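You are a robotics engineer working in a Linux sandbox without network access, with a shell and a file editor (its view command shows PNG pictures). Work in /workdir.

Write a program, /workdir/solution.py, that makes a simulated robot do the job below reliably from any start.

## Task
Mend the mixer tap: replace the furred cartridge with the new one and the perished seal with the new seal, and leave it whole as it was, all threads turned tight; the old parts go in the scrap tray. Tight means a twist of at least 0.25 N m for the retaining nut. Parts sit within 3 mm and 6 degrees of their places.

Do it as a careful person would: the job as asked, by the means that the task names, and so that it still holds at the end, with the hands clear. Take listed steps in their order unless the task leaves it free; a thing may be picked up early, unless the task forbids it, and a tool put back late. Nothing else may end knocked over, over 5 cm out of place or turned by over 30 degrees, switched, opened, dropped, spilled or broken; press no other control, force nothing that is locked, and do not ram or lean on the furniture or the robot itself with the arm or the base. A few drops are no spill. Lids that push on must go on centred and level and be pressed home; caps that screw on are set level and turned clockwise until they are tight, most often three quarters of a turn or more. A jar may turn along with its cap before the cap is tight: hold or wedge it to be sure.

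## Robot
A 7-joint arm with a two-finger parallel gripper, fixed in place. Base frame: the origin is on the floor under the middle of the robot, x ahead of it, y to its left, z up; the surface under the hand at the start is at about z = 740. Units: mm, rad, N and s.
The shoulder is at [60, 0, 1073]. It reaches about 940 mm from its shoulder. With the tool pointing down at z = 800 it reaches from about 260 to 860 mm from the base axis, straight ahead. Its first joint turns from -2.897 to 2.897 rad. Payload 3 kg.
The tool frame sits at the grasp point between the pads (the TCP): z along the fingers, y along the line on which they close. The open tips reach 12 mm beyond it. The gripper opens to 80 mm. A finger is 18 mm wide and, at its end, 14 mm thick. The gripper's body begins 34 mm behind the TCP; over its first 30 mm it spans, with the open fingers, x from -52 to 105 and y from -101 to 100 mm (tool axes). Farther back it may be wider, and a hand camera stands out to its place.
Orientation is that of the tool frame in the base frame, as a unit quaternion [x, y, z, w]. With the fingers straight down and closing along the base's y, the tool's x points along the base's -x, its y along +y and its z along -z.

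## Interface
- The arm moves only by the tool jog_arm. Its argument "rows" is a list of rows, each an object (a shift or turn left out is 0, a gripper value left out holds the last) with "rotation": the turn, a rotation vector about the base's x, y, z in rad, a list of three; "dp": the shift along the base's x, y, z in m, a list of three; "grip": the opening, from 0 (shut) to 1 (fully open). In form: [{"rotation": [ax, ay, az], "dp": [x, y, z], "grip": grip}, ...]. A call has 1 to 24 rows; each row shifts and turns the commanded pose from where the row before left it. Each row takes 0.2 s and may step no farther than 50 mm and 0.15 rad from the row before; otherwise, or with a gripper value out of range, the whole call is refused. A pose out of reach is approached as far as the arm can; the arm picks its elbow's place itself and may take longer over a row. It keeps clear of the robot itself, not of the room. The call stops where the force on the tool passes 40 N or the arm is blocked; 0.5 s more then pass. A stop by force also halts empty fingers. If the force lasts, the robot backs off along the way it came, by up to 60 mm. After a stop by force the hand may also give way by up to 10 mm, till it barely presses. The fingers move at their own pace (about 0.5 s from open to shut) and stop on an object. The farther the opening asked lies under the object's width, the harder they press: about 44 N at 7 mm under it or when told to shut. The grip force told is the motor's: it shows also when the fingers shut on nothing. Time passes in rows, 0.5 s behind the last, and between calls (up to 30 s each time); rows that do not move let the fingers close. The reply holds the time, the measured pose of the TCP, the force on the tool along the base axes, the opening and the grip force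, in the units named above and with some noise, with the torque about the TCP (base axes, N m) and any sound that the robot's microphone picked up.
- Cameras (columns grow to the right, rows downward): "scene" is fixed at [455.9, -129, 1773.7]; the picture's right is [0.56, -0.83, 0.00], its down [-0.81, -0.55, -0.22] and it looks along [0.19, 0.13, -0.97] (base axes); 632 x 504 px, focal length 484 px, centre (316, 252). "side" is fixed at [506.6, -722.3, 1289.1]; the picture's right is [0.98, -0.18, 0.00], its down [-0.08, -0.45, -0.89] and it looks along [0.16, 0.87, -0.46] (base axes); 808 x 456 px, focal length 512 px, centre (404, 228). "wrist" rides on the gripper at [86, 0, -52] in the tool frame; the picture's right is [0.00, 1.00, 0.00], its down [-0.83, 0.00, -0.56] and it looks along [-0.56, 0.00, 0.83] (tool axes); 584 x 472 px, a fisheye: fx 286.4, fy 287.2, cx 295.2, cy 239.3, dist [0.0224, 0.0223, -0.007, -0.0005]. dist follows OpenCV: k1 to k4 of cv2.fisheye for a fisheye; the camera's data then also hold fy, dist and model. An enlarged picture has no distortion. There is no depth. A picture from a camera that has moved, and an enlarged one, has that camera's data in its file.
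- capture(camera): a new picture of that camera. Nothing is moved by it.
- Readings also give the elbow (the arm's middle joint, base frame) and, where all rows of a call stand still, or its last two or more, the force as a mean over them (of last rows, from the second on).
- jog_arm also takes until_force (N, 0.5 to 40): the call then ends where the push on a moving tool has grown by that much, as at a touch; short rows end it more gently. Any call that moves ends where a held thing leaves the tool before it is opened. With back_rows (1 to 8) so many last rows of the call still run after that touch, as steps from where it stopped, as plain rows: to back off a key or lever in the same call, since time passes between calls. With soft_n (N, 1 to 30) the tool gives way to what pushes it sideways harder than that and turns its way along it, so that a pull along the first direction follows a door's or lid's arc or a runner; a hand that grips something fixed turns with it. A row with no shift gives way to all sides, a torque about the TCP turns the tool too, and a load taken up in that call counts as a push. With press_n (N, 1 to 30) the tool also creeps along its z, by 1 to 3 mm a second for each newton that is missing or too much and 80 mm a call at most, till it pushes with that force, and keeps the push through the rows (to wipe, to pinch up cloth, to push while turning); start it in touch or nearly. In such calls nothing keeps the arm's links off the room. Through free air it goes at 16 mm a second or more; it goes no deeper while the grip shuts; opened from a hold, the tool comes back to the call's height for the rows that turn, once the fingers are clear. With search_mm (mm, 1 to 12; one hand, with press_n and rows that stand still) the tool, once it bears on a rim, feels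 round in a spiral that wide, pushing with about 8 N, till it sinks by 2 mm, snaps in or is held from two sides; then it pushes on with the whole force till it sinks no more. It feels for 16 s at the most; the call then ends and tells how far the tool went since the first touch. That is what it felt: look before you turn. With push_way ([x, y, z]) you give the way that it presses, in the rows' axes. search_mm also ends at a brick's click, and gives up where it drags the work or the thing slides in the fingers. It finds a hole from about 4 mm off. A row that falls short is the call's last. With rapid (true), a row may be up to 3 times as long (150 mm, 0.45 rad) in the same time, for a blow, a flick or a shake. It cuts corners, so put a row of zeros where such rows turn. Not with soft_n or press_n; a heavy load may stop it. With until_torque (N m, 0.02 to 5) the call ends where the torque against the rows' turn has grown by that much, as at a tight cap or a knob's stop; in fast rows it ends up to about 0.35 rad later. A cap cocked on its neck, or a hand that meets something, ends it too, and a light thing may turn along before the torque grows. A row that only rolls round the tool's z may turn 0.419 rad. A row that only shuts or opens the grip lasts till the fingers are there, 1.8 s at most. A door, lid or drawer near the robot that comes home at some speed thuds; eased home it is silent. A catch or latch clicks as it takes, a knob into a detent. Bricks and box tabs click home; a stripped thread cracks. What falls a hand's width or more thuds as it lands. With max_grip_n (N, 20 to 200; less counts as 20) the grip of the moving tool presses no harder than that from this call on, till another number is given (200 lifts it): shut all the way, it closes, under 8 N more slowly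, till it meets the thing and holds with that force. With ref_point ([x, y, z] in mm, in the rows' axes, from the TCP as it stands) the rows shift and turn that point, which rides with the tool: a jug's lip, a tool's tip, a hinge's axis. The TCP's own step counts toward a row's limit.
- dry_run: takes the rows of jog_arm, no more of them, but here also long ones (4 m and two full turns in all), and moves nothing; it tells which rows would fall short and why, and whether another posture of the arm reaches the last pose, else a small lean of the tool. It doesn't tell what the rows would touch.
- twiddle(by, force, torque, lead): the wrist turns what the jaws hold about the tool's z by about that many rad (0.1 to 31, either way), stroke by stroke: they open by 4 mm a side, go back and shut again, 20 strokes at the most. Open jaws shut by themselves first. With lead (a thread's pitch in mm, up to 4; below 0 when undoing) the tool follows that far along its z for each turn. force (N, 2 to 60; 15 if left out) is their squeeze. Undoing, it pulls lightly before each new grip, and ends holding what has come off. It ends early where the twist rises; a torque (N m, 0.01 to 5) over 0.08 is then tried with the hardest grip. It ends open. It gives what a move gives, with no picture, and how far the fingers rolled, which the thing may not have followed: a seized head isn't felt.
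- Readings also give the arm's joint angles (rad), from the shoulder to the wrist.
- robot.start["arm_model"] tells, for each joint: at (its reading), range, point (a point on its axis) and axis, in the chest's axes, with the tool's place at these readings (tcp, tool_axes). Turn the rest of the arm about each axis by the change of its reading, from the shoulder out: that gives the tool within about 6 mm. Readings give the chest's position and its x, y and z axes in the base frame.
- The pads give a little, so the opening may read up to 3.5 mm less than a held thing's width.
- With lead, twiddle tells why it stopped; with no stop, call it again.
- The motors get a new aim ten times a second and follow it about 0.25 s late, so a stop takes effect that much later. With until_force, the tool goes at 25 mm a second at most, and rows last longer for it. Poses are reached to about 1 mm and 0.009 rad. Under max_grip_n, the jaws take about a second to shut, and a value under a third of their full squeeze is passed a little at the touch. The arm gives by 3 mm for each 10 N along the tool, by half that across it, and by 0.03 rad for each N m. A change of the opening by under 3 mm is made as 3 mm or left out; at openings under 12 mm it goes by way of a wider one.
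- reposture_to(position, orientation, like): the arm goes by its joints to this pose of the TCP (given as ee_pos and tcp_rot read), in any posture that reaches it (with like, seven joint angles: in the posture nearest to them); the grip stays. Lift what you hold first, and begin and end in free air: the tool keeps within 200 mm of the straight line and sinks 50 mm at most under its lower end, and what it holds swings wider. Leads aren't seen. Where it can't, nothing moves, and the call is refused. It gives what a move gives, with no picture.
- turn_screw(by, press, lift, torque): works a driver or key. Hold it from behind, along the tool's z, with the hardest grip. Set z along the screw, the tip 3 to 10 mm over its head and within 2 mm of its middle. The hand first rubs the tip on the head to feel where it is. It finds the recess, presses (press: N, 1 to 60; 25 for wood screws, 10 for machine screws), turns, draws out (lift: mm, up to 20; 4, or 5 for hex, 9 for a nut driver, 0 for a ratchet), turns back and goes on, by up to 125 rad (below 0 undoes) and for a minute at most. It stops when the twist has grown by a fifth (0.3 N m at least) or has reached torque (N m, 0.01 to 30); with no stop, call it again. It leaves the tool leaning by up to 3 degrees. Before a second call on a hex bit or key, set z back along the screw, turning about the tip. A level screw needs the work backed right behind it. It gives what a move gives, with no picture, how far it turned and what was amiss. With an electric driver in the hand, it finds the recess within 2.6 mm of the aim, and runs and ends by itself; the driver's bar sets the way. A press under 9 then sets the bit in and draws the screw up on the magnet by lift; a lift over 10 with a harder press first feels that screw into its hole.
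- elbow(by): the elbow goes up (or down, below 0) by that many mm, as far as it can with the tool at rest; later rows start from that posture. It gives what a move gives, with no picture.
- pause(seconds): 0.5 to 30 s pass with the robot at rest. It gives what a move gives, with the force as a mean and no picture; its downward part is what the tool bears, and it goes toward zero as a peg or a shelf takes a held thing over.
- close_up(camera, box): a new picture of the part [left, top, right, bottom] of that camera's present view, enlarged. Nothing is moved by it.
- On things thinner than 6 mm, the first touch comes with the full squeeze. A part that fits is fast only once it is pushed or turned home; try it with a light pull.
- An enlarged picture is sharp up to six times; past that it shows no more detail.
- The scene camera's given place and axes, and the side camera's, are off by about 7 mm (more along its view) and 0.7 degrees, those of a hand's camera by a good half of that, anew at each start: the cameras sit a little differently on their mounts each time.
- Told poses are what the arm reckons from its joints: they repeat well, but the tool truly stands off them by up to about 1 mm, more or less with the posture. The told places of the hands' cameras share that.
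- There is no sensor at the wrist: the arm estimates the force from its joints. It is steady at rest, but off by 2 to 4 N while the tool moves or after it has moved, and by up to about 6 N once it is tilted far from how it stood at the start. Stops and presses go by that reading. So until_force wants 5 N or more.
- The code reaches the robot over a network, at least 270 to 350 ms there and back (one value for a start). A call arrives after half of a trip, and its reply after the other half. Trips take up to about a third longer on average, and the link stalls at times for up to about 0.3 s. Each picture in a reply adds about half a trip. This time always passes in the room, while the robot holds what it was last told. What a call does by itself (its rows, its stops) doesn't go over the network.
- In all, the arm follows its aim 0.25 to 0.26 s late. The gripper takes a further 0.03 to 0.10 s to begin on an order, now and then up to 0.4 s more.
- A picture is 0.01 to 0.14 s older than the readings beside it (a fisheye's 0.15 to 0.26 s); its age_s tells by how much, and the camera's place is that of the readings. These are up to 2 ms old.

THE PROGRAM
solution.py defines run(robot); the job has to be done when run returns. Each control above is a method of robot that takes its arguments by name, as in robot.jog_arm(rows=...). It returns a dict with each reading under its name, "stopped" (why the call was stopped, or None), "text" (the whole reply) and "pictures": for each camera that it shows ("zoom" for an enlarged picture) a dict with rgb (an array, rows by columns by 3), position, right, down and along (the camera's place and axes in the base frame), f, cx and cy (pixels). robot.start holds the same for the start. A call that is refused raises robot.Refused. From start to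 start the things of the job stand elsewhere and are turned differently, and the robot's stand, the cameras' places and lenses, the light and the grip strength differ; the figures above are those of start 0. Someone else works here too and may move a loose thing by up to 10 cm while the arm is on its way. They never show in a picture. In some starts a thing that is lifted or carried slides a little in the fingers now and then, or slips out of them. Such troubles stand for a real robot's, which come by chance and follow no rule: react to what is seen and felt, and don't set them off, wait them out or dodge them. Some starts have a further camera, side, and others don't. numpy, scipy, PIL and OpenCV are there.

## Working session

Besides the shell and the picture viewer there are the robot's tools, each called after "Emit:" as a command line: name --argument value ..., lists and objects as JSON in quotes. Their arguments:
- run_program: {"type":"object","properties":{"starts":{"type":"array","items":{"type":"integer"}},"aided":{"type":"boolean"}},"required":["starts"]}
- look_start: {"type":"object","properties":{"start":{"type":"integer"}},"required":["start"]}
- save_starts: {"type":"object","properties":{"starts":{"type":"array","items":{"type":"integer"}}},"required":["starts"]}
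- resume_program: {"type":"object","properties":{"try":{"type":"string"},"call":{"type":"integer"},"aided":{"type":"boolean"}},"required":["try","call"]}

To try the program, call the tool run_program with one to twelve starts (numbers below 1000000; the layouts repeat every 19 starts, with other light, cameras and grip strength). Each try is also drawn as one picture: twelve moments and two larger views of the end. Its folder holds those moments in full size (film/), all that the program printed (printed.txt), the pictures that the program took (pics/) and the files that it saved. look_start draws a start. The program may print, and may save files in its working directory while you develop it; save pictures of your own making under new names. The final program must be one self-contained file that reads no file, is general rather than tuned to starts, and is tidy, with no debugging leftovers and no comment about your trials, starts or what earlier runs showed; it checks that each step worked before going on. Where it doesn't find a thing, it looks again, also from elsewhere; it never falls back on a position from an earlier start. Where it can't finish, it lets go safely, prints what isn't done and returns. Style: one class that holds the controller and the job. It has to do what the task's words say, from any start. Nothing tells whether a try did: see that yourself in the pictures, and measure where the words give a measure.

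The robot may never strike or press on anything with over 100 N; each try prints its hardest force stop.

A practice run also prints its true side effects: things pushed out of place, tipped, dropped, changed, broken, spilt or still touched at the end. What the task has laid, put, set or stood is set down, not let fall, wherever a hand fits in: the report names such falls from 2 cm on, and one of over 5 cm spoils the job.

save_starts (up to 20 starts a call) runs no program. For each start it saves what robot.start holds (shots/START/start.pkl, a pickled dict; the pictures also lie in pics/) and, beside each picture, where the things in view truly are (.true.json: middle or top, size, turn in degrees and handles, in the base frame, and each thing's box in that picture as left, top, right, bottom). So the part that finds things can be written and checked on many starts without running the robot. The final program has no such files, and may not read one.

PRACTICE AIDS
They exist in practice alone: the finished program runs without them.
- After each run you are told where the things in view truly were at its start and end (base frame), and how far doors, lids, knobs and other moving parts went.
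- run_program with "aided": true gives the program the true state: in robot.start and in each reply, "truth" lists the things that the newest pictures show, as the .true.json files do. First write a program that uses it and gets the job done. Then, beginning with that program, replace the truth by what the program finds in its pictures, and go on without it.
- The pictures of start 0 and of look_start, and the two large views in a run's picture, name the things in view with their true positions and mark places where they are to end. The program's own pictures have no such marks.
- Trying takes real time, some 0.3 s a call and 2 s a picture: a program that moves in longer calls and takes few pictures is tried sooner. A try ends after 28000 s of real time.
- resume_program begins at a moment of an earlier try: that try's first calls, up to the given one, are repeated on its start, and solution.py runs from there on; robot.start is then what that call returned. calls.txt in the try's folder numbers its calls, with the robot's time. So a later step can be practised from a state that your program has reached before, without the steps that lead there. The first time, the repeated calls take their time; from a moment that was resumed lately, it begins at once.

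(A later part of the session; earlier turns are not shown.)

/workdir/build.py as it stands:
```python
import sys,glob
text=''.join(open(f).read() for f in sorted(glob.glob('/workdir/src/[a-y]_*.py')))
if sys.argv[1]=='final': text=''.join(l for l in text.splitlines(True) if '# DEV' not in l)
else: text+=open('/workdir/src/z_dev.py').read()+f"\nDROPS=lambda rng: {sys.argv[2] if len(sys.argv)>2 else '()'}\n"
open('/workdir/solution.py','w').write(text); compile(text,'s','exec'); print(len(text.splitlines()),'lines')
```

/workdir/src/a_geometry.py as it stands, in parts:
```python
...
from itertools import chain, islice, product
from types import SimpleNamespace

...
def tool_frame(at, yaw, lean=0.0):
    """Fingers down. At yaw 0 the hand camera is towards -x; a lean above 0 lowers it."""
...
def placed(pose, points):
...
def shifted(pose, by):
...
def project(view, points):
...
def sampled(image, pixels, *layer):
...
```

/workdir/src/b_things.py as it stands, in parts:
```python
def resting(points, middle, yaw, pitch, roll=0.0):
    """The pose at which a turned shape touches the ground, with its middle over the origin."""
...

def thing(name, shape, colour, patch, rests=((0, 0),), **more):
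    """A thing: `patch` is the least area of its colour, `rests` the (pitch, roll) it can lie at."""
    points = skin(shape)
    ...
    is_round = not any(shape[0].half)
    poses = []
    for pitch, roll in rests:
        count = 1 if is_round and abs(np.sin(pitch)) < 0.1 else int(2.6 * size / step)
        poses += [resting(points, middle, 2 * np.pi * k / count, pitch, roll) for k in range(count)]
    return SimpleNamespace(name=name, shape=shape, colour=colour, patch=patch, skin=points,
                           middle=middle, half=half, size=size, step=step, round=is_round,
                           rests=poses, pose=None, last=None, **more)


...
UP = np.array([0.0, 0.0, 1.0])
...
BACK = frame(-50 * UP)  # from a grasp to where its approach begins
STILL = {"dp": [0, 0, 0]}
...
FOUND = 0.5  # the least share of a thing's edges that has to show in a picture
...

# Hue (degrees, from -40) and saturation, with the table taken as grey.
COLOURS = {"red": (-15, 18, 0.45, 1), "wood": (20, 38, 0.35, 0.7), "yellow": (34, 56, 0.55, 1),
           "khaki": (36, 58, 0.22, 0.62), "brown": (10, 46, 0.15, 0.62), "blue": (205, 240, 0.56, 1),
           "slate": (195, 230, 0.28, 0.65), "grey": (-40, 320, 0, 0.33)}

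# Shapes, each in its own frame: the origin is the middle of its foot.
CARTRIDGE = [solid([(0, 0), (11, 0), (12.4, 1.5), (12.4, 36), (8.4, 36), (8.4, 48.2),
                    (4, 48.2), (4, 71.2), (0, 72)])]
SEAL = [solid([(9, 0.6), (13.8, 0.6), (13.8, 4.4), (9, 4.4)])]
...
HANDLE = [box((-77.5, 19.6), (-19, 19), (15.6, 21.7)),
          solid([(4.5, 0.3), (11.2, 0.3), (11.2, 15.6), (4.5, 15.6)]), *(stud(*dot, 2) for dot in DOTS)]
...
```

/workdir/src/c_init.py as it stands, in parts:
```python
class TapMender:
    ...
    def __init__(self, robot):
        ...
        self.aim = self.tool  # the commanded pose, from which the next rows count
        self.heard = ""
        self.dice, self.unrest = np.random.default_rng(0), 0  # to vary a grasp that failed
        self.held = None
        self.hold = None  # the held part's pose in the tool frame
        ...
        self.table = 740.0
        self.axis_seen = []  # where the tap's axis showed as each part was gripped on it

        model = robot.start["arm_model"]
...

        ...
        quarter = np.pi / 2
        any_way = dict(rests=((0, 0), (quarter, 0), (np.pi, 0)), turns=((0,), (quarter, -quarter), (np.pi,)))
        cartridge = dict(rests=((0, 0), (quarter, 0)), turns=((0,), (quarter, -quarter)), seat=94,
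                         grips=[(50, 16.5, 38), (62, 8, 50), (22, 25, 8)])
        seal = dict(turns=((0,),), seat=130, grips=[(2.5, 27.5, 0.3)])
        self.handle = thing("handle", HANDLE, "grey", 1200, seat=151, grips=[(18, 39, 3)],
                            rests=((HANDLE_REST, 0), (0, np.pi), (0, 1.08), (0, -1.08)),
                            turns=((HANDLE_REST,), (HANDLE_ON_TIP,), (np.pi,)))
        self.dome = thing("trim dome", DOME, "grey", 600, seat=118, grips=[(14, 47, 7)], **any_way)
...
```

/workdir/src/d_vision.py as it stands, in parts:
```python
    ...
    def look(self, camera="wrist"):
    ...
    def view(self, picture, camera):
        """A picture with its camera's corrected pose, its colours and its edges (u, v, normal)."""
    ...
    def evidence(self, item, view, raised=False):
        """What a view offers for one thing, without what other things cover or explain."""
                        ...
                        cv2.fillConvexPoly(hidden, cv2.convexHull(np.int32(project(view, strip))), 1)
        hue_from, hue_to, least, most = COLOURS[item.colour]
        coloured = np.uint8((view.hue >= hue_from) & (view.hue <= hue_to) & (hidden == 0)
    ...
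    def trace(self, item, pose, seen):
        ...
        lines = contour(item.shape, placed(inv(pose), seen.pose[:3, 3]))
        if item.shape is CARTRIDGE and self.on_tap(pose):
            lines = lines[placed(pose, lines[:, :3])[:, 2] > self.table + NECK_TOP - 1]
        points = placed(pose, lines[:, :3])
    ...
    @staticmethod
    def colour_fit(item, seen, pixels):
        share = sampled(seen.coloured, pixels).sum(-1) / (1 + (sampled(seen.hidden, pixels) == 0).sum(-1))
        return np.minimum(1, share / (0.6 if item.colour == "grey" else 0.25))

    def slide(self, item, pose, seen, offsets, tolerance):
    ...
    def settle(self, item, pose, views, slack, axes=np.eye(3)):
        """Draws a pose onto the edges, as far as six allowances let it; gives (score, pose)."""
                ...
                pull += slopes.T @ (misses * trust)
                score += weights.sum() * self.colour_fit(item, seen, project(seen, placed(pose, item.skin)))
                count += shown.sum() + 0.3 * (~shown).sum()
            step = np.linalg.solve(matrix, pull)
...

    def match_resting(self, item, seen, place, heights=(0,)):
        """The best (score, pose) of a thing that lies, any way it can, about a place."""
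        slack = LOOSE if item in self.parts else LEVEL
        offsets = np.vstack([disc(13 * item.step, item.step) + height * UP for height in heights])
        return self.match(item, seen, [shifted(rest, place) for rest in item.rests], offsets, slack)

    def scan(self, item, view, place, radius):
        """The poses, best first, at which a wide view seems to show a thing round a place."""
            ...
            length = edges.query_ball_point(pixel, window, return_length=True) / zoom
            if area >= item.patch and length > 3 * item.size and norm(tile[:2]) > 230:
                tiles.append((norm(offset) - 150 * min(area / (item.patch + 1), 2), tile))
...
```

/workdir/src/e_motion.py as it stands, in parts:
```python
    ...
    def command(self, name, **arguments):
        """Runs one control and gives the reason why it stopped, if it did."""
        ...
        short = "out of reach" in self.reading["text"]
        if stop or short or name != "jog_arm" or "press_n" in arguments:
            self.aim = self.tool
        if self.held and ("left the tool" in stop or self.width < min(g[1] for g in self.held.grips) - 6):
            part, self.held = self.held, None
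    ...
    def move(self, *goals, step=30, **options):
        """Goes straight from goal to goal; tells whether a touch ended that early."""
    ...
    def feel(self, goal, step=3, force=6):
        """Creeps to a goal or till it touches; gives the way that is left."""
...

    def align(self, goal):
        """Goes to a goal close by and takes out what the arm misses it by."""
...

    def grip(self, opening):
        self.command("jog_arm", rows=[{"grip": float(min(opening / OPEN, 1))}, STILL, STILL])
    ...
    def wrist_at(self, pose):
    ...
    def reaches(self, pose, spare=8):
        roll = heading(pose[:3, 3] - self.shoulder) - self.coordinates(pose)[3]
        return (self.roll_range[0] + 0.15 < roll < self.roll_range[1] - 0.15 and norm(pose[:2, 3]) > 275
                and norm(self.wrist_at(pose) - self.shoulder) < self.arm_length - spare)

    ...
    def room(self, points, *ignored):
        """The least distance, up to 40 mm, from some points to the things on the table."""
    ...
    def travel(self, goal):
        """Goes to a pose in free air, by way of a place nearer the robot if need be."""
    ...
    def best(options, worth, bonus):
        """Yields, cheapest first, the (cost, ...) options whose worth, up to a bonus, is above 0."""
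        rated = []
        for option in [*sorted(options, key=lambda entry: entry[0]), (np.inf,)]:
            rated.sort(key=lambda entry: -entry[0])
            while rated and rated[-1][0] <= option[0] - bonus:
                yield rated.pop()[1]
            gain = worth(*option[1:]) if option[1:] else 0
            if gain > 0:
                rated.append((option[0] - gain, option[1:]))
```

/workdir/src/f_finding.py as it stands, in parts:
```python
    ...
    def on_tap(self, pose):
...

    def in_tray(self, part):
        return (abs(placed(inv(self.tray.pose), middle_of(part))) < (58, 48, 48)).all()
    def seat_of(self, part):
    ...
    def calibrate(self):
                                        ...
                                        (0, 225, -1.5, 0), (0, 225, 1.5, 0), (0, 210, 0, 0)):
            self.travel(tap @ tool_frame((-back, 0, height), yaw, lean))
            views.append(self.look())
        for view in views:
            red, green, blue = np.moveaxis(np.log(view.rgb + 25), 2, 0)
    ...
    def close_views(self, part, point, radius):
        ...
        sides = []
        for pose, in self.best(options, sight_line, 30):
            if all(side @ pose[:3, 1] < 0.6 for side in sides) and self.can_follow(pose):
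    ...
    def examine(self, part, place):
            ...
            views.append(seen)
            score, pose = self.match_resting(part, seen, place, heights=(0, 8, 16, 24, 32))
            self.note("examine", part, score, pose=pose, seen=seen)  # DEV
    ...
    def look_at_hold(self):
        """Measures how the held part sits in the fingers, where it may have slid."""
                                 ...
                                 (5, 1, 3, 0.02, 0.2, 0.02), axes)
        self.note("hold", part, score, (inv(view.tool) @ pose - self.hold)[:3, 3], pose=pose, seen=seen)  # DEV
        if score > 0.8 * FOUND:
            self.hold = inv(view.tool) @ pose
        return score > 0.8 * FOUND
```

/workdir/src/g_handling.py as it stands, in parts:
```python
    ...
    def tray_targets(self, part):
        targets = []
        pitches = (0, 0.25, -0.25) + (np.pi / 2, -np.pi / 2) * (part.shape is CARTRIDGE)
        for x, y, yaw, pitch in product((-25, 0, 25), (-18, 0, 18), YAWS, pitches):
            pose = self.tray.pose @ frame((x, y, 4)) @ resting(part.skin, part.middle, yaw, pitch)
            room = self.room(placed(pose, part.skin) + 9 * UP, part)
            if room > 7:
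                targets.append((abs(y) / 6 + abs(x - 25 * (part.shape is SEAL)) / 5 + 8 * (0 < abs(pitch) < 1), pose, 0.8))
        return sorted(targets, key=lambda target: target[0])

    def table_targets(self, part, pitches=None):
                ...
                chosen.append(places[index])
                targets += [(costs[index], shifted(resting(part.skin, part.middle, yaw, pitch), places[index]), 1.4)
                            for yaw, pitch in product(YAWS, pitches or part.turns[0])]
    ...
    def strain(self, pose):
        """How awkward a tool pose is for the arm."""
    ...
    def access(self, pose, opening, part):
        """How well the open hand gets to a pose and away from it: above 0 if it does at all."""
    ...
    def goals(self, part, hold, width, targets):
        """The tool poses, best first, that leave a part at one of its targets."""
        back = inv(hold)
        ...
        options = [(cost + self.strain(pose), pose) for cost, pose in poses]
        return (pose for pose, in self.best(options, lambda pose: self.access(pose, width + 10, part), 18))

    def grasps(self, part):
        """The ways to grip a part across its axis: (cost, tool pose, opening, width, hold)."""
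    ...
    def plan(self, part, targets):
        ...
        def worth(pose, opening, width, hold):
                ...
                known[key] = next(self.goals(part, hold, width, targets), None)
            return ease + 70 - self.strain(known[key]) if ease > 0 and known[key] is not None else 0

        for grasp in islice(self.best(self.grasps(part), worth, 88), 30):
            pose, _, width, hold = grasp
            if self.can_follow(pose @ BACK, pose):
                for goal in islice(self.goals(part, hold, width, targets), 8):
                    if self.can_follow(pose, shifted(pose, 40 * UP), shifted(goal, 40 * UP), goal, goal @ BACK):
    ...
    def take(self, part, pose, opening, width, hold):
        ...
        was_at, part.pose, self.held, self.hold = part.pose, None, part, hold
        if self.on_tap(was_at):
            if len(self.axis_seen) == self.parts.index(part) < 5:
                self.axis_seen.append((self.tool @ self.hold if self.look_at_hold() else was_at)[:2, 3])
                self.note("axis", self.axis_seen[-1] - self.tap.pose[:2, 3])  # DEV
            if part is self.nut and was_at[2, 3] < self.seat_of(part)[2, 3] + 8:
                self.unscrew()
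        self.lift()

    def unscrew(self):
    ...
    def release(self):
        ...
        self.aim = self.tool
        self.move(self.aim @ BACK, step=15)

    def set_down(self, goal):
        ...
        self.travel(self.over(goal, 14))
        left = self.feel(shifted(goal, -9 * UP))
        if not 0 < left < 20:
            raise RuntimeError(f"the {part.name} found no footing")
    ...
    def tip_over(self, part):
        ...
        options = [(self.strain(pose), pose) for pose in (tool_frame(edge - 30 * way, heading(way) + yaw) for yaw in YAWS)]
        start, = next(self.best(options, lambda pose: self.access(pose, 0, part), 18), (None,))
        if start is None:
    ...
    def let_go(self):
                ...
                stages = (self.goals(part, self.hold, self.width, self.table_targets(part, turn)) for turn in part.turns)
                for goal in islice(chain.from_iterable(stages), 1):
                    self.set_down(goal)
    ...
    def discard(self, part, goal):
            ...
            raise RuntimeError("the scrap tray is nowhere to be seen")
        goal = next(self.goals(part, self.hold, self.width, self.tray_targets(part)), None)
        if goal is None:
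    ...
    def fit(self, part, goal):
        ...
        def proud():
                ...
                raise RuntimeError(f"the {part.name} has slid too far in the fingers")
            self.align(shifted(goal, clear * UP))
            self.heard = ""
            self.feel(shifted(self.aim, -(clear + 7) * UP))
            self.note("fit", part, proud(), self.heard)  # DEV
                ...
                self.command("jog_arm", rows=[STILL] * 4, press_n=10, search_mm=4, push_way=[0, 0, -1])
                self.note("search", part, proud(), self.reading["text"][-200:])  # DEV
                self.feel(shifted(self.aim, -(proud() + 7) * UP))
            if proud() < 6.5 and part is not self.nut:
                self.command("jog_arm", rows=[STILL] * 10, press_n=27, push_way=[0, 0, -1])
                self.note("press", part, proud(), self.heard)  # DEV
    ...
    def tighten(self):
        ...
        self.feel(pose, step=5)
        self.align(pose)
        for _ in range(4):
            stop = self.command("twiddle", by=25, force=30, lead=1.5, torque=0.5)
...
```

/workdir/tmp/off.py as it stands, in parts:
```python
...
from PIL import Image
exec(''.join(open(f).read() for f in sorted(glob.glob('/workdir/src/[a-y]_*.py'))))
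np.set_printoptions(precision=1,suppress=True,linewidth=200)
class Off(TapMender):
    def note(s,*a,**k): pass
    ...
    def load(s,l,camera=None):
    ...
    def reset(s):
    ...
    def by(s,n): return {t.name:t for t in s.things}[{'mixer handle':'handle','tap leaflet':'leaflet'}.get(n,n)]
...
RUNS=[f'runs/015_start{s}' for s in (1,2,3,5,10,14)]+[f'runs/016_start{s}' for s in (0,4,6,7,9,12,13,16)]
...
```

```bash
cd /workdir && cat > edit.py <<'E'
def sub(f,a,b):
    import glob
    f=glob.glob('/workdir/src/'+f+'_*.py')[0]; s=open(f).read(); assert a in s,(f,a); open(f,'w').write(s.replace(a,b))
E
python3 - <<'E'
from edit import sub
sub('b','''# Hue (degrees, from -40) and saturation, with the table taken as grey.
COLOURS = {"red": (-15, 18, 0.45, 1), "wood": (20, 38, 0.35, 0.7), "yellow": (34, 56, 0.55, 1),
           "khaki": (36, 58, 0.22, 0.62), "brown": (10, 46, 0.15, 0.62), "blue": (205, 240, 0.56, 1),
           "slate": (195, 230, 0.28, 0.65), "grey": (-40, 320, 0, 0.33)}
''','''# The ranges of hue (degrees) and saturation, with the table taken as grey, and the least share
# of its thing that a colour covers.
COLOURS = {"red": (-15, 18, 0.45, 1, 0.6), "wood": (20, 38, 0.35, 0.7, 0.4),
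           "yellow": (34, 56, 0.55, 1, 0.6), "khaki": (36, 58, 0.22, 0.62, 0.75),
           "brown": (10, 46, 0.15, 0.62, 0.6), "blue": (205, 240, 0.56, 1, 0.3),
           "slate": (195, 230, 0.28, 0.65, 0.25), "grey": (-40, 320, 0, 0.33, 0.6)}
''')
sub('d','hue_from, hue_to, least, most = ','hue_from, hue_to, least, most, _ = ')
sub('d','''    def colour_fit(item, seen, pixels):
        share = sampled(seen.coloured, pixels).sum(-1) / (1 + (sampled(seen.hidden, pixels) == 0).sum(-1))
        return np.minimum(1, share / (0.6 if item.colour == "grey" else 0.25))
''','''    def colour_fit(item, seen, pixels):
        share = sampled(seen.coloured, pixels).sum(-1) / (1 + (sampled(seen.hidden, pixels) == 0).sum(-1))
        return np.minimum(1, share / COLOURS[item.colour][4])
''')
sub('d','''                score += weights.sum() * self.colour_fit(item, seen, project(seen, placed(pose, item.skin)))
''','''                surface = project(seen, placed(pose, item.skin))
                score += weights.sum() * (self.is_sunk(item, pose) or self.colour_fit(item, seen, surface))
''')
sub('d','''        if item.shape is CARTRIDGE and self.on_tap(pose):
''','''        if self.is_sunk(item, pose):
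''')
sub('f','''    def in_tray(''','''    def is_sunk(self, item, pose):
        return item.shape is CARTRIDGE and self.on_tap(pose)

    def in_tray(''')
sub('d','''    def match_resting(self, item, seen, place, heights=(0,)):
        """The best (score, pose) of a thing that lies, any way it can, about a place."""
''','''    def match_resting(self, item, seen, place, propped=False):
        """The best (score, pose) of a thing that lies about a place, or is propped up there."""
        poses, heights = (item.rests + item.leans, (0, 8, 16, 24, 32)) if propped else (item.rests, (0,))
''')
sub('d','for rest in item.rests], offsets','for rest in poses], offsets')
sub('f','heights=(0, 8, 16, 24, 32))','propped=True)')
sub('b','''    poses = []
    for pitch, roll in rests:
        count = 1 if is_round and abs(np.sin(pitch)) < 0.1 else int(2.6 * size / step)
        poses += [resting(points, middle, 2 * np.pi * k / count, pitch, roll) for k in range(count)]
''','''
    def poses(attitudes):
        for pitch, roll in attitudes:
            count = 1 if is_round and abs(np.sin(pitch)) < 0.1 else int(2.6 * size / step)
            yield from (resting(points, middle, 2 * np.pi * k / count, pitch, roll) for k in range(count))

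''')
sub('b','rests=poses, pose=None','rests=list(poses(rests)), leans=list(poses((pitch, 0) for pitch in leans)),\n                           pose=None')
sub('b','rests=((0, 0),), **more','rests=((0, 0),), leans=(), **more')
sub('c','turns=((0,), (quarter, -quarter), (np.pi,)))','leans=(0.4, 0.8, 1.2, 2, 2.4, 2.8),\n                       turns=((0,), (quarter, -quarter), (np.pi,)))')
sub('c','cartridge = dict(rests=((0, 0), (quarter, 0)), ','cartridge = dict(rests=((0, 0), (quarter, 0)), leans=(0.95, 1.25, 1.9, 2.2), ')
sub('c','seal = dict(','seal = dict(leans=(0.4, 0.8, 1.2), ')
sub('c','''                            turns=((HANDLE''','''                            leans=(-0.55, 0.1, 0.4, 2.8, 3.5), turns=((HANDLE''')
# reach
sub('e','''and norm(pose[:2, 3]) > 275
                and norm(self.wrist_at(pose) - self.shoulder) < self.arm_length - spare)''','''and norm(pose[:2, 3]) > 300
                and norm(placed(pose, -self.wrist_back * UP)[:2]) > 300
                and 235 < norm(self.wrist_at(pose) - self.shoulder) < self.arm_length - spare)''')
sub('d','and norm(tile[:2]) > 230:','and 300 < norm(tile[:2]) < (950 if item in self.parts else 1200):')
sub('f','''            self.travel(tap @ tool_frame((-back, 0, height), yaw, lean))
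            views.append(self.look())
''','''            pose = tap @ tool_frame((-back, 0, height), yaw, lean)
            if self.reaches(pose):
                self.travel(pose)
                views.append(self.look())
''')
sub('f','''        self.note("hold", part, score, (inv(view.tool) @ pose - self.hold)[:3, 3], pose=pose, seen=seen)  # DEV
        if score > 0.8 * FOUND:
            self.hold = inv(view.tool) @ pose
        return score > 0.8 * FOUND
''','''        as_gripped = self.settle(part, view.tool @ self.hold, [seen], (0.7, 0.5, 0.3, 0.01, 0.02, 0.01), axes)
        self.note("hold", part, score, (inv(view.tool) @ pose - self.hold)[:3, 3], pose=pose, seen=seen)  # DEV
        self.note("hold", part, as_gripped[0], (inv(view.tool) @ as_gripped[1] - self.hold)[:3, 3], pose=as_gripped[1])  # DEV
        score, pose = (score, pose) if score > as_gripped[0] + 0.06 else as_gripped
        if score > FOUND:
            self.hold = inv(view.tool) @ pose
''')
sub('g','''        if self.on_tap(was_at):
            if len(self.axis_seen) == self.parts.index(part) < 5:
                self.axis_seen.append((self.tool @ self.hold if self.look_at_hold() else was_at)[:2, 3])
                self.note("axis", self.axis_seen[-1] - self.tap.pose[:2, 3])  # DEV
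            if part is self.nut and was_at[2, 3] < self.seat_of(part)[2, 3] + 8:
                self.unscrew()
''','''        if part is self.nut and self.on_tap(was_at) and was_at[2, 3] < self.seat_of(part)[2, 3] + 8:
            self.unscrew()
''')
sub('c','''        self.axis_seen = []  # where the tap's axis showed as each part was gripped on it
''','')
sub('g','''            room = self.room(placed(pose, part.skin) + 9 * UP, part)
            if room > 7:
                targets.append((abs(y) / 6 + abs(x - 25 * (part.shape is SEAL)) / 5 + 8 * (0 < abs(pitch) < 1), pose, 0.8))
        return sorted(targets, key=lambda target: target[0])
''','''            points = placed(pose, part.skin)
            if self.room(points + 9 * UP, part) > 7 and self.room(points, part, self.tray) > 8:
                cost = np.hypot(x - (25 if part.shape is SEAL else -25), y) / 4 + 15 * (0 < abs(pitch) < 1)
                targets.append((cost, pose, 0.8))
        return targets
''')
E
cat > tmp/t3.py <<'E'
from off import *
# dropped parts: wide scans + close matches
for r in RUNS[6:]:
    L=log(r); m.reset(); v=m.load([l for l in L if l['tag']=='over'][0]); m.mount=M[r][0]; m.tap.pose=M[r][1]; m.table=M[r][1][2,3]
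    m.leaflet.pose=next(iter(m.scan(m.leaflet,v,placed(m.tap.pose,[220,0,0]),480)),None)
    for n in ('mixer handle','trim dome','retaining nut','perished seal','furred cartridge'):
        it=m.by(n); out=[]
        Z=[l for l in L if l['tag']=='zoom '+n]
        if not Z: continue
        t=Z[0]['truth'][n]; c=np.array(t['centre'])
        for l in [l for l in L if l['tag']=='lost '+n][:1]+[l for l in L if l['tag']=='far '+n]+[l for l in L if l['tag']=='scene3']:
            t0=time.time(); P=m.scan(it,m.load(l),[x for x in L if x['tag']=='lost '+n][0]['p'],350)
            out.append(([int(norm(placed(p,it.middle)-c)) for p in P],m.scores[:1],round(time.time()-t0)))
        t0=time.time(); s,p=m.match_resting(it,m.evidence(it,m.load(Z[0])),np.r_[c[:2]+[12,-9],m.table],True)
        print(r[9:],n[:9],t['tilt'],*out,'|',round(s,2),placed(p,it.middle)-c,round(np.degrees(np.arccos(p[2,2]))),round(time.time()-t0),flush=True)
        it.pose=p
E
cd tmp && cd .. && PYTHONPATH=tmp python3 tmp/t3.py
```

```text
Traceback (most recent call last):
  File "/workdir/tmp/t3.py", line 1, in <module>
    from off import *
  File "/workdir/tmp/off.py", line 3, in <module>
    from dev_util import truth0,start
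  File "/workdir/dev_util.py", line 1, in <module>
    import numpy as np, cv2, json, pickle, glob
ModuleNotFoundError: No module named 'cv2'
```

```bash
cd /workdir && python3 tmp/t3.py
```

```text
start0 mixer han 13 ([3], [0.68], 3) ([4], [0.68], 2) ([8], [0.85], 2) | 0.93 [-1.8 -0.3  0.6] 13 8
start0 trim dome 0 ([258, 1, 186], [0.6], 6) ([1], [0.77], 1) ([11], [0.78], 1) | 0.94 [-0.8 -0.5  0.8] 0 4
start0 retaining 0 ([1], [0.73], 0) ([5], [0.77], 0) ([10], [0.83], 0) | 0.92 [-1.2 -0.5  1.2] 0 3
start0 perished  0 ([1], [0.64], 0) ([2], [0.65], 0) ([62, 200, 157], [0.55], 1) | 0.96 [-0.7 -0.3  1. ] 1 1
start0 furred ca 0 ([3], [0.6], 4) ([1], [0.56], 4) ([10], [0.52], 4) | 0.89 [-0.4  0.2  0.6] 0 3
start4 mixer han 13 ([1], [0.75], 2) ([3], [0.8], 2) ([22], [0.81], 2) | 0.93 [0.2 0.1 0.8] 13 7
start4 trim dome 180 ([3], [0.63], 1) ([5, 112], [0.68], 1) ([312, 210, 298], [0.66], 3) | 0.92 [1.  0.3 0.6] 180 3
start4 retaining 0 ([1], [0.72], 0) ([3], [0.79], 0) ([21], [0.8], 0) | 0.93 [2.1 0.1 1.3] 1 2
start4 perished  0 ([2], [0.68], 0) ([1, 53], [0.73], 0) ([26], [0.82], 0) | 0.97 [1.8 1.  1.2] 1 1
start4 furred ca 0 ([1], [0.68], 1) ([1], [0.68], 1) ([24], [0.59], 2) | 0.91 [1.1 0.4 0.9] 0 3
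start6 mixer han 61 ([1], [0.65], 2) ([1], [0.78], 4) ([9], [0.75], 2) | 0.93 [ 1.2 -0.4  0.8] 62 7
start6 trim dome 0 ([1], [0.67], 1) ([1], [0.8], 1) ([8, 283, 312], [0.79], 1) | 0.96 [ 1.  -0.8  1.7] 0 3
start6 retaining 90 ([1], [0.67], 0) ([2], [0.67], 0) ([8], [0.69], 0) | 0.91 [ 1.1 -0.3  1. ] 89 2
start6 perished  180 ([3], [0.72], 0) ([1], [0.75], 0) ([9], [0.83], 0) | 0.97 [ 0.7 -0.9  1. ] 0 1
start6 furred ca 75 ([4], [0.64], 1) ([8], [0.66], 1) ([16], [0.61], 2) | 0.88 [ 0.6 -0.4  2.8] 75 3
start7 mixer han 180 ([2], [0.65], 2) ([264, 1, 73], [0.68], 30) ([2], [0.74], 2) | 0.76 [ 0.2 -0.3 -0.6] 178 8
start7 trim dome 134 ([318, 187, 293], [0.62], 6) ([27, 289, 104], [0.49], 5) ([289, 300], [0.71], 1) | 0.87 [ 0.2 -0.   1.2] 134 3
start7 perished  0 ([1], [0.61], 0) ([1], [0.71], 0) ([0], [0.75], 0) | 0.96 [ 0.3 -0.2  0.8] 1 1
start7 furred ca 90 ([2], [0.59], 3) ([3], [0.57], 3) ([3], [0.63], 2) | 0.85 [ 0.6  0.5 -0.7] 91 3
start9 mixer han 13 ([2], [0.73], 2) ([0], [0.77], 3) ([2], [0.83], 2) | 0.93 [-0.6  0.4  0.2] 14 10
start9 trim dome 0 ([1], [0.79], 0) ([0], [0.8], 0) ([1], [0.78], 0) | 0.95 [-0.8 -0.   1. ] 0 3
start9 retaining 0 ([1], [0.66], 0) ([1], [0.79], 0) ([1], [0.75], 0) | 0.93 [-0.9 -0.2  0.9] 1 2
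start9 perished  0 ([3], [0.69], 0) ([2], [0.66], 0) ([0], [0.71], 0) | 0.97 [-1.   0.1  1.3] 0 1
start12 mixer han 180 ([4], [0.71], 3) ([1], [0.64], 3) ([8], [0.67], 2) | 0.88 [0.7 1.3 0.5] 179 8
start12 trim dome 0 ([1], [0.67], 1) ([1], [0.82], 1) ([2, 245], [0.78], 1) | 0.96 [0.3 1.3 2.8] 0 4
start12 retaining 0 ([1], [0.7], 0) ([2], [0.77], 0) ([3], [0.86], 0) | 0.92 [1.2 1.6 1.8] 1 3
start12 perished  0 ([4], [0.81], 0) ([3], [0.84], 0) ([5], [0.87], 0) | 0.97 [0.2 1.5 3.1] 0 1
start13 mixer han 180 ([3], [0.67], 2) ([1], [0.64], 3) ([12], [0.74], 3) | 0.9 [ 0.7  0.2 -2.3] 180 11
start13 trim dome 180 ([107, 1, 78], [0.7], 6) ([3, 97], [0.64], 2) ([52], [0.7], 1) | 0.9 [-1.1 -0.1 -0.6] 179 7
start13 retaining 0 ([1], [0.74], 1) ([2], [0.8], 1) ([12], [0.88], 1) | 0.91 [-0.5  0.   1. ] 1 5
start13 perished  0 ([180], [0.55], 1) ([], [], 1) ([214], [0.43], 1) | 0 [  12.    -9.  -172.8] 0 1
start13 furred ca 0 ([168], [0.65], 2) ([168], [0.58], 4) ([178], [0.63], 3) | 0 [ 12.   -9.  -94.1] 0 3
start16 mixer han 180 ([1], [0.73], 3) ([3], [0.66], 9) ([13], [0.75], 4) | 0.9 [-0.9  0.1 -0.3] 180 8
start16 trim dome 180 ([318, 16], [0.71], 3) ([10], [0.57], 5) ([17, 256], [0.65], 1) | 0.91 [-1.1 -0.3  1. ] 180 3
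start16 retaining 0 ([1], [0.75], 0) ([2], [0.79], 0) ([13], [0.85], 0) | 0.94 [-0.5 -0.1  1.9] 0 2
start16 perished  0 ([4], [0.66], 0) ([2], [0.69], 0) ([], [], 0) | 0.98 [-0.9 -0.   1.4] 1 1
start16 furred ca 85 ([7], [0.6], 3) ([2], [0.63], 1) ([17], [0.58], 2) | 0.88 [-0.4  0.1 -0.7] 86 3
```

```bash
cd /workdir && python3 - <<'E'
from edit import sub
sub('f','''            if score < 0.6 * FOUND and len(views) == 1:''','''            if score < 0.9 * FOUND and len(views) == 1:''')
sub('f','''        if score > 0.9 * FOUND:
            is_flipped''','''        if score > FOUND:
            is_flipped''')
sub('d','''if found[-1][0] > 1.25 * FOUND:''','''if found[-1][0] > (1.5 if item is self.dome else 1.25) * FOUND:''')
E
python3 build.py dev
```

```text
1291 lines
```

Emit:
run_program --starts '[0,14,5,2]' --aided true

```text
start 0: the program ran to its end; ended at 679 s after 294 calls; force stops 0; side effects: none; picture: runs/019_start0/film.png
truly, at the start (base frame, mm): new cartridge middle [637.0, -55.0, 776.0], turned 141.0 degrees; new seal middle [639.0, -239.0, 765.0], turned -99.0 degrees; trim dome middle [738.0, 40.0, 873.0], turned -90.0 degrees; mixer handle middle [709.0, 40.0, 902.0], turned -90.0 degrees; scrap top [763.0, 310.0, 744.0], turned -92.0 degrees; spares block middle [643.0, -211.0, 753.0], turned -99.0 degrees
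truly, at the end (base frame, mm): new cartridge middle [738.0, 39.0, 870.0], turned -163.0 degrees; new seal middle [639.0, -239.0, 765.0], turned -99.0 degrees; retaining nut middle [537.0, 100.0, 750.0], turned 84.0 degrees; trim dome middle [539.0, -21.0, 755.0], turned -90.0 degrees; mixer handle middle [598.0, 199.0, 747.0], turned -90.0 degrees; furred cartridge middle [733.0, 287.0, 780.0], turned -93.0 degrees; perished seal middle [765.0, 310.0, 746.0], turned -91.0 degrees; scrap top [763.0, 311.0, 744.0], turned -92.0 degrees; spares block middle [643.0, -211.0, 753.0], turned -99.0 degrees
Looking for the furred cartridge.
Setback: the arm fell short of its goal.
Setback: the arm fell short of its goal.
Setback: the arm fell short of its goal.
Setback: the arm fell short of its goal.
Setback: the arm fell short of its goal.
Setback: the arm fell short of its goal.
Setback: the arm fell short of its goal.
Setback: the arm fell short of its goal.
Not done: fit the new cartridge, fit the new seal, fit the retaining nut, fit the trim dome, fit the handle.

start 14: the program ran to its end; ended at 677 s after 289 calls; force stops 2, the hardest at 40 N; side effects: none; picture: runs/019_start14/film.png
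truly, at the start (base frame, mm): new cartridge middle [762.0, -455.0, 776.0], turned -84.0 degrees; new seal middle [436.0, -536.0, 765.0], turned -121.0 degrees; trim dome middle [656.0, -458.0, 873.0], turned -135.0 degrees; mixer handle middle [636.0, -438.0, 902.0], turned -135.0 degrees; scrap top [744.0, -324.0, 744.0], turned -121.0 degrees
truly, at the end (base frame, mm): new cartridge middle [656.0, -458.0, 870.0], turned 36.0 degrees; new seal middle [436.0, -536.0, 765.0], turned -121.0 degrees; retaining nut middle [669.0, -190.0, 750.0], turned 29.0 degrees; trim dome middle [472.0, -359.0, 755.0], turned -150.0 degrees; mixer handle middle [586.0, -247.0, 747.0], turned -150.0 degrees; furred cartridge middle [763.0, -297.0, 780.0], turned 154.0 degrees; perished seal middle [743.0, -324.0, 746.0], turned -121.0 degrees; scrap top [745.0, -324.0, 744.0], turned -121.0 degrees; spares block middle [451.0, -512.0, 753.0], turned -121.0 degrees
Looking for the furred cartridge.
Setback: the arm fell short of its goal.
Setback: the arm fell short of its goal.
Setback: the arm fell short of its goal.
Setback: the arm did not get through: stopped in row 3: the force on the tool passed its limit at 40 N (the readings are from after the stop); the commanded pose is now the measured one.
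Setback: the arm fell short of its goal.
Setback: the arm did not get through: stopped in row 2: the force on the tool passed its limit at 40 N (the readings are from after the stop); the commanded pose is now the measured one.
Setback: the arm fell short of its goal.
Setback: the arm fell short of its goal.
Not done: fit the new cartridge, fit the new seal, fit the retaining nut, fit the trim dome, fit the handle.

start 5: the program ran to its end; ended at 706 s after 298 calls; force stops 0; side effects: none; picture: runs/019_start5/film.png
truly, at the start (base frame, mm): new cartridge middle [672.0, 29.0, 776.0], turned 79.0 degrees; new seal middle [636.0, -274.0, 765.0], turned -103.0 degrees; trim dome middle [788.0, -10.0, 873.0], turned -90.0 degrees; mixer handle middle [759.0, -10.0, 902.0], turned -90.0 degrees; scrap top [736.0, 213.0, 744.0], turned -53.0 degrees
truly, at the end (base frame, mm): new cartridge middle [788.0, -10.0, 870.0], turned 145.0 degrees; new seal middle [636.0, -274.0, 765.0], turned -103.0 degrees; retaining nut middle [647.0, -110.0, 750.0], turned 120.0 degrees; trim dome middle [608.0, 109.0, 755.0], turned -90.0 degrees; mixer handle middle [548.0, -12.0, 747.0], turned -90.0 degrees; furred cartridge middle [775.0, 202.0, 780.0], turned -83.0 degrees; perished seal middle [738.0, 210.0, 746.0], turned -82.0 degrees; scrap top [736.0, 213.0, 744.0], turned -53.0 degrees; spares block middle [643.0, -246.0, 753.0], turned -103.0 degrees
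Setback: the arm fell short of its goal.
Setback: the arm fell short of its goal.
Setback: the arm fell short of its goal.
Setback: the arm fell short of its goal.
Setback: the arm fell short of its goal.
Setback: the arm fell short of its goal.
Setback: the arm fell short of its goal.
Setback: the arm fell short of its goal.
Not done: fit the new cartridge, fit the new seal, fit the retaining nut, fit the trim dome, fit the handle.

start 2: the program ran to its end; ended at 656 s after 287 calls; force stops 0; side effects: none; picture: runs/019_start2/film.png
truly, at the start (base frame, mm): new cartridge middle [772.0, -61.0, 776.0], turned 175.0 degrees; new seal middle [669.0, -153.0, 765.0], turned -82.0 degrees; trim dome middle [788.0, 90.0, 873.0], turned -90.0 degrees; mixer handle middle [759.0, 90.0, 902.0], turned -90.0 degrees; scrap top [778.0, 352.0, 744.0], turned -85.0 degrees; spares block middle [665.0, -125.0, 753.0], turned -82.0 degrees
truly, at the end (base frame, mm): new cartridge middle [789.0, 90.0, 870.0], turned -142.0 degrees; new seal middle [669.0, -153.0, 765.0], turned -82.0 degrees; retaining nut middle [589.0, 132.0, 750.0], turned 73.0 degrees; trim dome middle [588.0, 31.0, 755.0], turned -89.0 degrees; mixer handle middle [629.0, 231.0, 747.0], turned -90.0 degrees; furred cartridge middle [798.0, 329.0, 780.0], turned -84.0 degrees; perished seal middle [757.0, 351.0, 746.0], turned -85.0 degrees; scrap top [778.0, 352.0, 744.0], turned -85.0 degrees; spares block middle [665.0, -125.0, 753.0], turned -82.0 degrees
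Setback: the arm fell short of its goal.
Setback: the arm fell short of its goal.
Setback: the arm fell short of its goal.
Setback: the arm fell short of its goal.
Setback: the arm fell short of its goal.
Setback: the arm fell short of its goal.
Setback: the arm fell short of its goal.
Setback: the arm fell short of its goal.
Not done: fit the new cartridge, fit the new seal, fit the retaining nut, fit the trim dome, fit the handle.
```

```bash
cd /workdir; grep -B16 -A3 -m1 'SETBACK' runs/019_start2/trace.txt | cut -c1-200;  grep -B9 -m1 'SETBACK' runs/019_start14/trace.txt | cut -c1-200; grep -B4 -A1 'passed its' runs/019_start14/trace.txt | cut -c1-200|head -20; grep -A8 'set down furred' runs/019_start0/trace.txt | cut -c1-200 | head -12; grep '^##.*furred' runs/019_start{0,14}/trace.txt -h| cut -c1-200
```

```text
132 jog_arm {'rows': 21} 371.2 [788.8, 89.8, 927.4] [-1.9, 0.2, -0.2] 15.6 [0.106, 0.73, 0.021, 1.361, -0.014, 1.051, 0.136]
133 jog_arm {'rows': 1} 372.2 [788.8, 89.6, 927.5] [-2.0, 0.1, -0.3] 15.6 [0.106, 0.73, 0.019, 1.361, -0.014, 1.051, 0.136]
134 close_up {'camera': 'wrist', 'box': [172, 184, 439, 452]}
## 134 45 hold new cartridge [788.6  90.2 913.6] tilt 2 ERR [ 0.6  0.2 -0.4] 1 0.74 [-0.9  0.3 -1. ]
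## 134 45 hold new cartridge [788.9  90.1 912.7] tilt 0 ERR [ 0.9  0.1 -1.3] 1 0.7 [ 0.   0.3 -0. ]
135 jog_arm {'rows': 1} 374.2 [788.7, 89.4, 924.3] [-1.0, -0.6, 0.1] 15.6 [0.106, 0.733, 0.019, 1.365, -0.014, 1.045, 0.136]
136 jog_arm {'rows': 1} 375.2 [787.6, 89.3, 924.2] [-1.1, -0.4, -0.2] 15.6 [0.106, 0.73, 0.019, 1.372, -0.014, 1.042, 0.136]
137 jog_arm {'rows': 1} 376.2 [787.7, 88.4, 924.0] [-0.1, -0.2, 0.1] 15.6 [0.106, 0.73, 0.019, 1.37, -0.014, 1.042, 0.134]
138 jog_arm {'rows': 1} 377.2 [788.3, 88.4, 924.1] [0.2, -0.3, -0.2] 15.6 [0.106, 0.731, 0.019, 1.367, -0.014, 1.045, 0.134]
139 jog_arm {'rows': 1} 378.2 [788.3, 88.4, 924.1] [0.2, -0.3, -0.2] 15.6 [0.106, 0.731, 0.019, 1.367, -0.014, 1.044, 0.134]
140 jog_arm {'rows': 17, 'until_force': 6} 382.5 [788.8, 88.5, 883.6] [0.6, 0.5, 1.2] 15.6 [0.106, 0.787, 0.019, 1.379, -0.014, 0.976, 0.134] stopped in row 17: the force on the tool changed by as muc
## 140 45 fit new cartridge [788.9  89.  868.8] tilt 0 0.45 
141 jog_arm {'rows': 10, 'press_n': 27, 'push_way': [0, 0, -1]} 385.4 [789.6, 88.7, 881.7] [-5.5, -1.0, 25.2] 16.0 [0.105, 0.789, 0.021, 1.388, -0.012, 0.953, 0.131]
## 141 45 press new cartridge [789.9  89.2 866.9] tilt 1 -1.44 
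142 jog_arm {'rows': 3} 387.8 [789.4, 88.8, 881.9] [0.1, -0.8, 0.0] 28.0 [0.105, 0.784, 0.021, 1.393, -0.012, 0.951, 0.131]
143 jog_arm {'rows': 4} 389.4 [787.1, 88.6, 914.6] [-0.4, -0.2, -1.6] 28.0 [0.103, 0.737, 0.023, 1.384, -0.01, 1.018, 0.131]
## 143 45 SETBACK RuntimeError: the arm fell short of its goal
144 jog_arm {'rows': 3} 390.9 [787.2, 88.6, 914.7] [-0.4, -0.3, -1.5] 28.0 [0.105, 0.737, 0.021, 1.384, -0.01, 1.018, 0.131]
145 jog_arm {'rows': 5} 392.8 [789.9, 89.0, 931.7] [0.0, -0.5, -0.2] 28.0 [0.108, 0.731, 0.017, 1.346, -0.017, 1.07, 0.136]
146 jog_arm {'rows': 1} 393.8 [790.1, 89.1, 932.1] [-0.2, -0.2, -0.1] 28.0 [0.108, 0.731, 0.017, 1.346, -0.017, 1.07, 0.136]
148 jog_arm {'rows': 4, 'press_n': 10, 'search_mm': 4, 'push_way': [0, 0, -1]} 409.5 [654.1, -455.9, 888.4] [-0.6, -0.9, 0.0] 15.4 [-0.468, 0.724, -0.215, 1.581, 0.152, 0.595, 0.058] stopped in row 4:
## 148 55 search new cartridge [ 656.3 -459.2  871.2] tilt 0 -0.22 on: [0.1, -0.1, 1073.0]
chest axes: [[1.0, 0.0, 0.0], [0.0, 1.0, 0.0], [0.0, 0.0, 1.0]]
stopped in row 4: it sank and bears again, or is held from two sides; the commanded pose is now the measured one
149 jog_arm {'rows': 3, 'until_force': 6} 411.0 [654.1, -455.9, 888.4] [-0.6, 0.6, 0.1] 15.4 [-0.468, 0.724, -0.215, 1.581, 0.154, 0.595, 0.058] stopped in row 3: the force on the tool changed by as m
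150 jog_arm {'rows': 10, 'press_n': 27, 'push_way': [0, 0, -1]} 413.8 [654.7, -456.3, 886.8] [-7.2, 6.5, 25.9] 15.7 [-0.469, 0.728, -0.211, 1.588, 0.157, 0.569, 0.054]
## 150 55 press new cartridge [ 657.1 -459.8  869.7] tilt 1 -1.75 
151 jog_arm {'rows': 3} 416.4 [654.7, -455.9, 887.1] [-0.7, -0.1, -0.4] 27.7 [-0.468, 0.723, -0.211, 1.593, 0.157, 0.567, 0.054]
152 jog_arm {'rows': 4} 417.9 [645.1, -445.9, 916.2] [0.0, 0.3, -1.5] 27.7 [-0.452, 0.639, -0.223, 1.653, 0.145, 0.604, 0.059]
## 152 55 SETBACK RuntimeError: the arm fell short of its goal
## 209 58 fit new cartridge [ 657.2 -459.6  870.3] tilt 0 0.42 
210 jog_arm {'rows': 10, 'press_n': 27, 'push_way': [0, 0, -1]} 523.3 [657.5, -459.4, 882.5] [-5.7, 4.0, 25.5] 15.7 [-0.527, 0.866, -0.185, 1.26, 0.161, 1.016, 0.052]
## 210 58 press new cartridge [ 658.2 -460.8  867. ] tilt 1 -2.86 
211 jog_arm {'rows': 3} 525.8 [657.5, -459.1, 882.9] [-0.3, 0.2, -0.4] 27.7 [-0.527, 0.86, -0.185, 1.267, 0.161, 1.012, 0.052]
212 jog_arm {'rows': 4} 527.1 [656.6, -458.0, 880.3] [-0.2, -0.2, 0.5] 27.7 [-0.529, 0.869, -0.183, 1.258, 0.162, 1.026, 0.052] stopped in row 3: the force on the tool passed its limit at 40 N (the re
## 212 58 SETBACK RuntimeError: the arm did not get through: stopped in row 3: the force on the tool passed its limit at 40 N (the readings are from after the stop); the commanded pose is now the meas
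213 jog_arm {'rows': 3} 528.5 [656.7, -458.0, 880.3] [-0.2, -0.2, 0.4] 27.7 [-0.529, 0.869, -0.183, 1.258, 0.162, 1.026, 0.052]
--
## 247 62 fit new cartridge [ 656.4 -459.7  870.7] tilt 0 -0.38 
248 jog_arm {'rows': 10, 'press_n': 27, 'push_way': [0, 0, -1]} 598.2 [657.4, -459.6, 882.7] [-3.6, 4.4, 25.1] 16.0 [-0.527, 0.867, -0.183, 1.258, 0.147, 1.018, 0.066]
## 248 62 press new cartridge [ 657.7 -460.8  868.4] tilt 1 -2.67 
249 jog_arm {'rows': 3} 600.7 [657.6, -459.3, 883.1] [0.4, 0.4, -0.3] 28.0 [-0.525, 0.862, -0.183, 1.264, 0.147, 1.016, 0.066]
250 jog_arm {'rows': 4} 602.0 [656.6, -459.0, 880.4] [0.4, 0.1, 0.6] 28.0 [-0.529, 0.871, -0.18, 1.253, 0.148, 1.031, 0.065] stopped in row 2: the force on the tool passed its limit at 40 N (the readi
## 250 62 SETBACK RuntimeError: the arm did not get through: stopped in row 2: the force on the tool passed its limit at 40 N (the readings are from after the stop); the commanded pose is now the meas
251 jog_arm {'rows': 3} 603.4 [656.7, -459.1, 880.4] [0.3, 0.3, 0.1] 28.0 [-0.529, 0.871, -0.182, 1.251, 0.148, 1.031, 0.065]
## 115 34 set down furred cartridge [744.3 286.8 850.9] tilt 14 [748.  285.4 796.7] [-2.  5.]
116 jog_arm {'rows': 6} 328.3 [748.8, 286.2, 810.6] [-0.3, 1.0, 0.4] 15.7 [0.326, 1.011, 0.091, 1.161, -0.045, 1.056, 0.436]
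117 jog_arm {'rows': 8, 'until_force': 6} 330.6 [748.3, 285.7, 796.1] [0.4, 1.5, 2.7] 15.7 [0.328, 1.035, 0.089, 1.155, -0.047, 1.037, 0.435] stopped in row 7: the force on the tool changed by as much
118 jog_arm {'rows': 3} 332.0 [748.3, 285.7, 796.0] [0.6, 1.5, 2.0] 27.5 [0.328, 1.035, 0.089, 1.155, -0.047, 1.037, 0.435]
119 jog_arm {'rows': 4} 333.6 [751.8, 285.5, 846.1] [-0.3, 0.8, 1.4] 27.5 [0.325, 0.963, 0.093, 1.152, -0.042, 1.112, 0.435]
120 jog_arm {'rows': 5} 335.5 [743.4, 286.4, 845.4] [0.4, 0.0, 1.8] 27.5 [0.342, 0.873, 0.077, 1.335, -0.079, 0.937, 0.44]
121 jog_arm {'rows': 1} 336.5 [743.4, 286.3, 845.3] [0.4, 0.0, 1.8] 27.5 [0.342, 0.873, 0.077, 1.335, -0.079, 0.937, 0.44]
122 close_up {'camera': 'wrist', 'box': [178, 132, 411, 366]}
## 122 34 confirm furred cartridge [739.6 286.9 780.7] tilt 13 ERR [ 6.6 -0.1  0.7] 0 0.36
## 106 32 confirm furred cartridge [737.6  40.4 869.2] tilt 0 ERR [-0.4 -0.6 -0.8] 0 0.8
## 106 33 take furred cartridge [737.6  40.4 869.2] tilt 0 [737.3  40.4 884.9] [-0. -9.] 36.5
## 115 34 set down furred cartridge [744.3 286.8 850.9] tilt 14 [748.  285.4 796.7] [-2.  5.]
## 122 34 confirm furred cartridge [739.6 286.9 780.7] tilt 13 ERR [ 6.6 -0.1  0.7] 0 0.36
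## 125 35 confirm furred cartridge [731.8 286.9 780.7] tilt 15 ERR [-1.2 -0.1  0.7] 0 0.28
## 131 44 examine furred cartridge [731.7 286.  779.7] tilt 0 ERR [-1.3 -1.  -0.3] 0 0.84
## 134 49 examine furred cartridge [731.9 286.8 779.5] tilt 0 ERR [-1.1 -0.2 -0.5] 0 0.76
## 134 49 examined furred cartridge [732.3 286.5 778.9] tilt 0 ERR [-0.7 -0.5 -1.1] 0 0.78
## 102 38 confirm furred cartridge [ 655.5 -459.4  870.7] tilt 0 ERR [-0.5 -1.4  0.7] 0 0.84
## 102 41 take furred cartridge [ 655.5 -459.4  870.7] tilt 0 [ 655.3 -459.2  885.8] [-45.  -5.] 36.5
## 111 41 set down furred cartridge [ 757.  -303.8  852.4] tilt 14 [ 754.9 -306.5  797.9] [-121.   10.]
## 118 42 confirm furred cartridge [ 761.9 -296.   782.7] tilt 13 ERR [-1.1  1.   2.7] 0 0.28
## 121 42 confirm furred cartridge [ 758.1 -304.7  782.8] tilt 14 ERR [-4.9 -7.7  2.8] 0 0.36
## 127 47 examine furred cartridge [ 762.4 -297.4  781.4] tilt 0 ERR [-0.6 -0.4  1.4] 0 0.82
## 130 52 examine furred cartridge [ 762.9 -298.4  780.4] tilt 1 ERR [-0.1 -1.4  0.4] 0 0.78
## 130 52 examined furred cartridge [ 762.9 -297.9  780.8] tilt 0 ERR [-0.1 -0.9  0.8] 0 0.79
```

```bash
cd /workdir && python3 - <<'E'
from edit import sub
import re
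s=open('src/e_motion.py').read()
a=s.index('    def align('); b=s.index('    def grip(')
open('src/e_motion.py','w').write(s[:a]+s[b:])
sub('e','''        rated = []
        for option in [*sorted(options, key=lambda entry: entry[0]), (np.inf,)]:
            rated.sort(key=lambda entry: -entry[0])
            while rated and rated[-1][0] <= option[0] - bonus:
                yield rated.pop()[1]
            gain = worth(*option[1:]) if option[1:] else 0
            if gain > 0:
                rated.append((option[0] - gain, option[1:]))
''','''        rated = []
        for cost, *option in [*sorted(options, key=itemgetter(0)), (np.inf,)]:
            rated.sort(key=itemgetter(0))
            while rated and rated[0][0] <= cost:
                yield rated.pop(0)
            gain = worth(*option) if option else 0
            if gain > 0:
                rated.append((cost + bonus - gain, *option))
''')
sub('e','''"""Yields, cheapest first, the (cost, ...) options whose worth, up to a bonus, is above 0."""''','''"""Yields the (cost, ...) options of some worth, best first; what it lacks of a bonus adds to the cost."""''')
sub('a','from types import','from operator import itemgetter\nfrom types import')
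sub('e','if stop or short or name != "jog_arm" or "press_n" in arguments:','if stop or short or name != "jog_arm":')
sub('f','for pose, in self.best(options, sight_line, 30):','for _, pose in self.best(options, sight_line, 30):')
sub('g','''        return (pose for pose, in self.best(options, lambda pose: self.access(pose, width + 10, part), 18))''','''        return self.best(options, lambda pose: self.access(pose, width + 10, part), 18)''')
sub('g','"""The tool poses, best first,','"""The (cost, tool pose), best first,')
sub('g','''return ease + 70 - self.strain(known[key]) if ease > 0 and known[key] is not None else 0''','''return ease + max(90 - known[key][0], 0) if ease > 0 and known[key] else 0''')
sub('g','for grasp in islice(self.best(self.grasps(part), worth, 88), 30):','for _, *grasp in islice(self.best(self.grasps(part), worth, 108), 30):')
sub('g','for goal in islice(self.goals(part, hold, width, targets), 8):','for _, goal in islice(self.goals(part, hold, width, targets), 8):')
sub('g','for goal in islice(chain','for _, goal in islice(chain')
sub('g','''start, = next(self.best(options, lambda pose: self.access(pose, 0, part), 18), (None,))''','''_, start = next(self.best(options, lambda pose: self.access(pose, 0, part), 18), (0, None))''')
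sub('g','''goal = next(self.goals(part, self.hold, self.width, self.tray_targets(part)), None)''','''_, goal = next(self.goals(part, self.hold, self.width, self.tray_targets(part)), (0, None))''')
sub('g','(0, 0.25, -0.25) + (np.pi / 2, -np.pi / 2) * (part.shape is CARTRIDGE)','sum(part.turns, ())')
sub('g',' / 4 + 15 * (0 < abs(pitch) < 1)',' / 4')
sub('g','targets += [(costs[index], ','targets += [(costs[index] - costs.min(), ')
sub('g','''        self.aim = self.tool
        self.move(self.aim @ BACK, step=15)''','''        self.move(self.aim @ BACK, step=15)''')
sub('g','''        left = self.feel(shifted(goal, -9 * UP))
        if not 0 < left < 20:''','''        if not 0 < self.feel(shifted(goal, -16 * UP)) < 27:''')
sub('g','''            self.align(shifted(goal, clear * UP))
            self.heard = ""
            self.feel(shifted(self.aim, -(clear + 7) * UP))''','''            self.heard = ""
            self.move(shifted(goal, clear * UP), step=8)
            self.feel(shifted(goal, -12 * UP))''')
sub('g','''self.reading["text"][-200:])  # DEV
                self.feel(shifted(self.aim, -(proud() + 7) * UP))''','''self.reading["stopped"])  # DEV
                self.feel(shifted(self.aim, -(proud() + 12) * UP))''')
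sub('g','''self.command("jog_arm", rows=[STILL] * 10, press_n=27, push_way=[0, 0, -1])''','''self.feel(shifted(self.aim, -30 * UP), step=1.5, force=24)''')
sub('g','''        self.align(pose)
''','')
E
python3 build.py dev
```

```text
1280 lines
```

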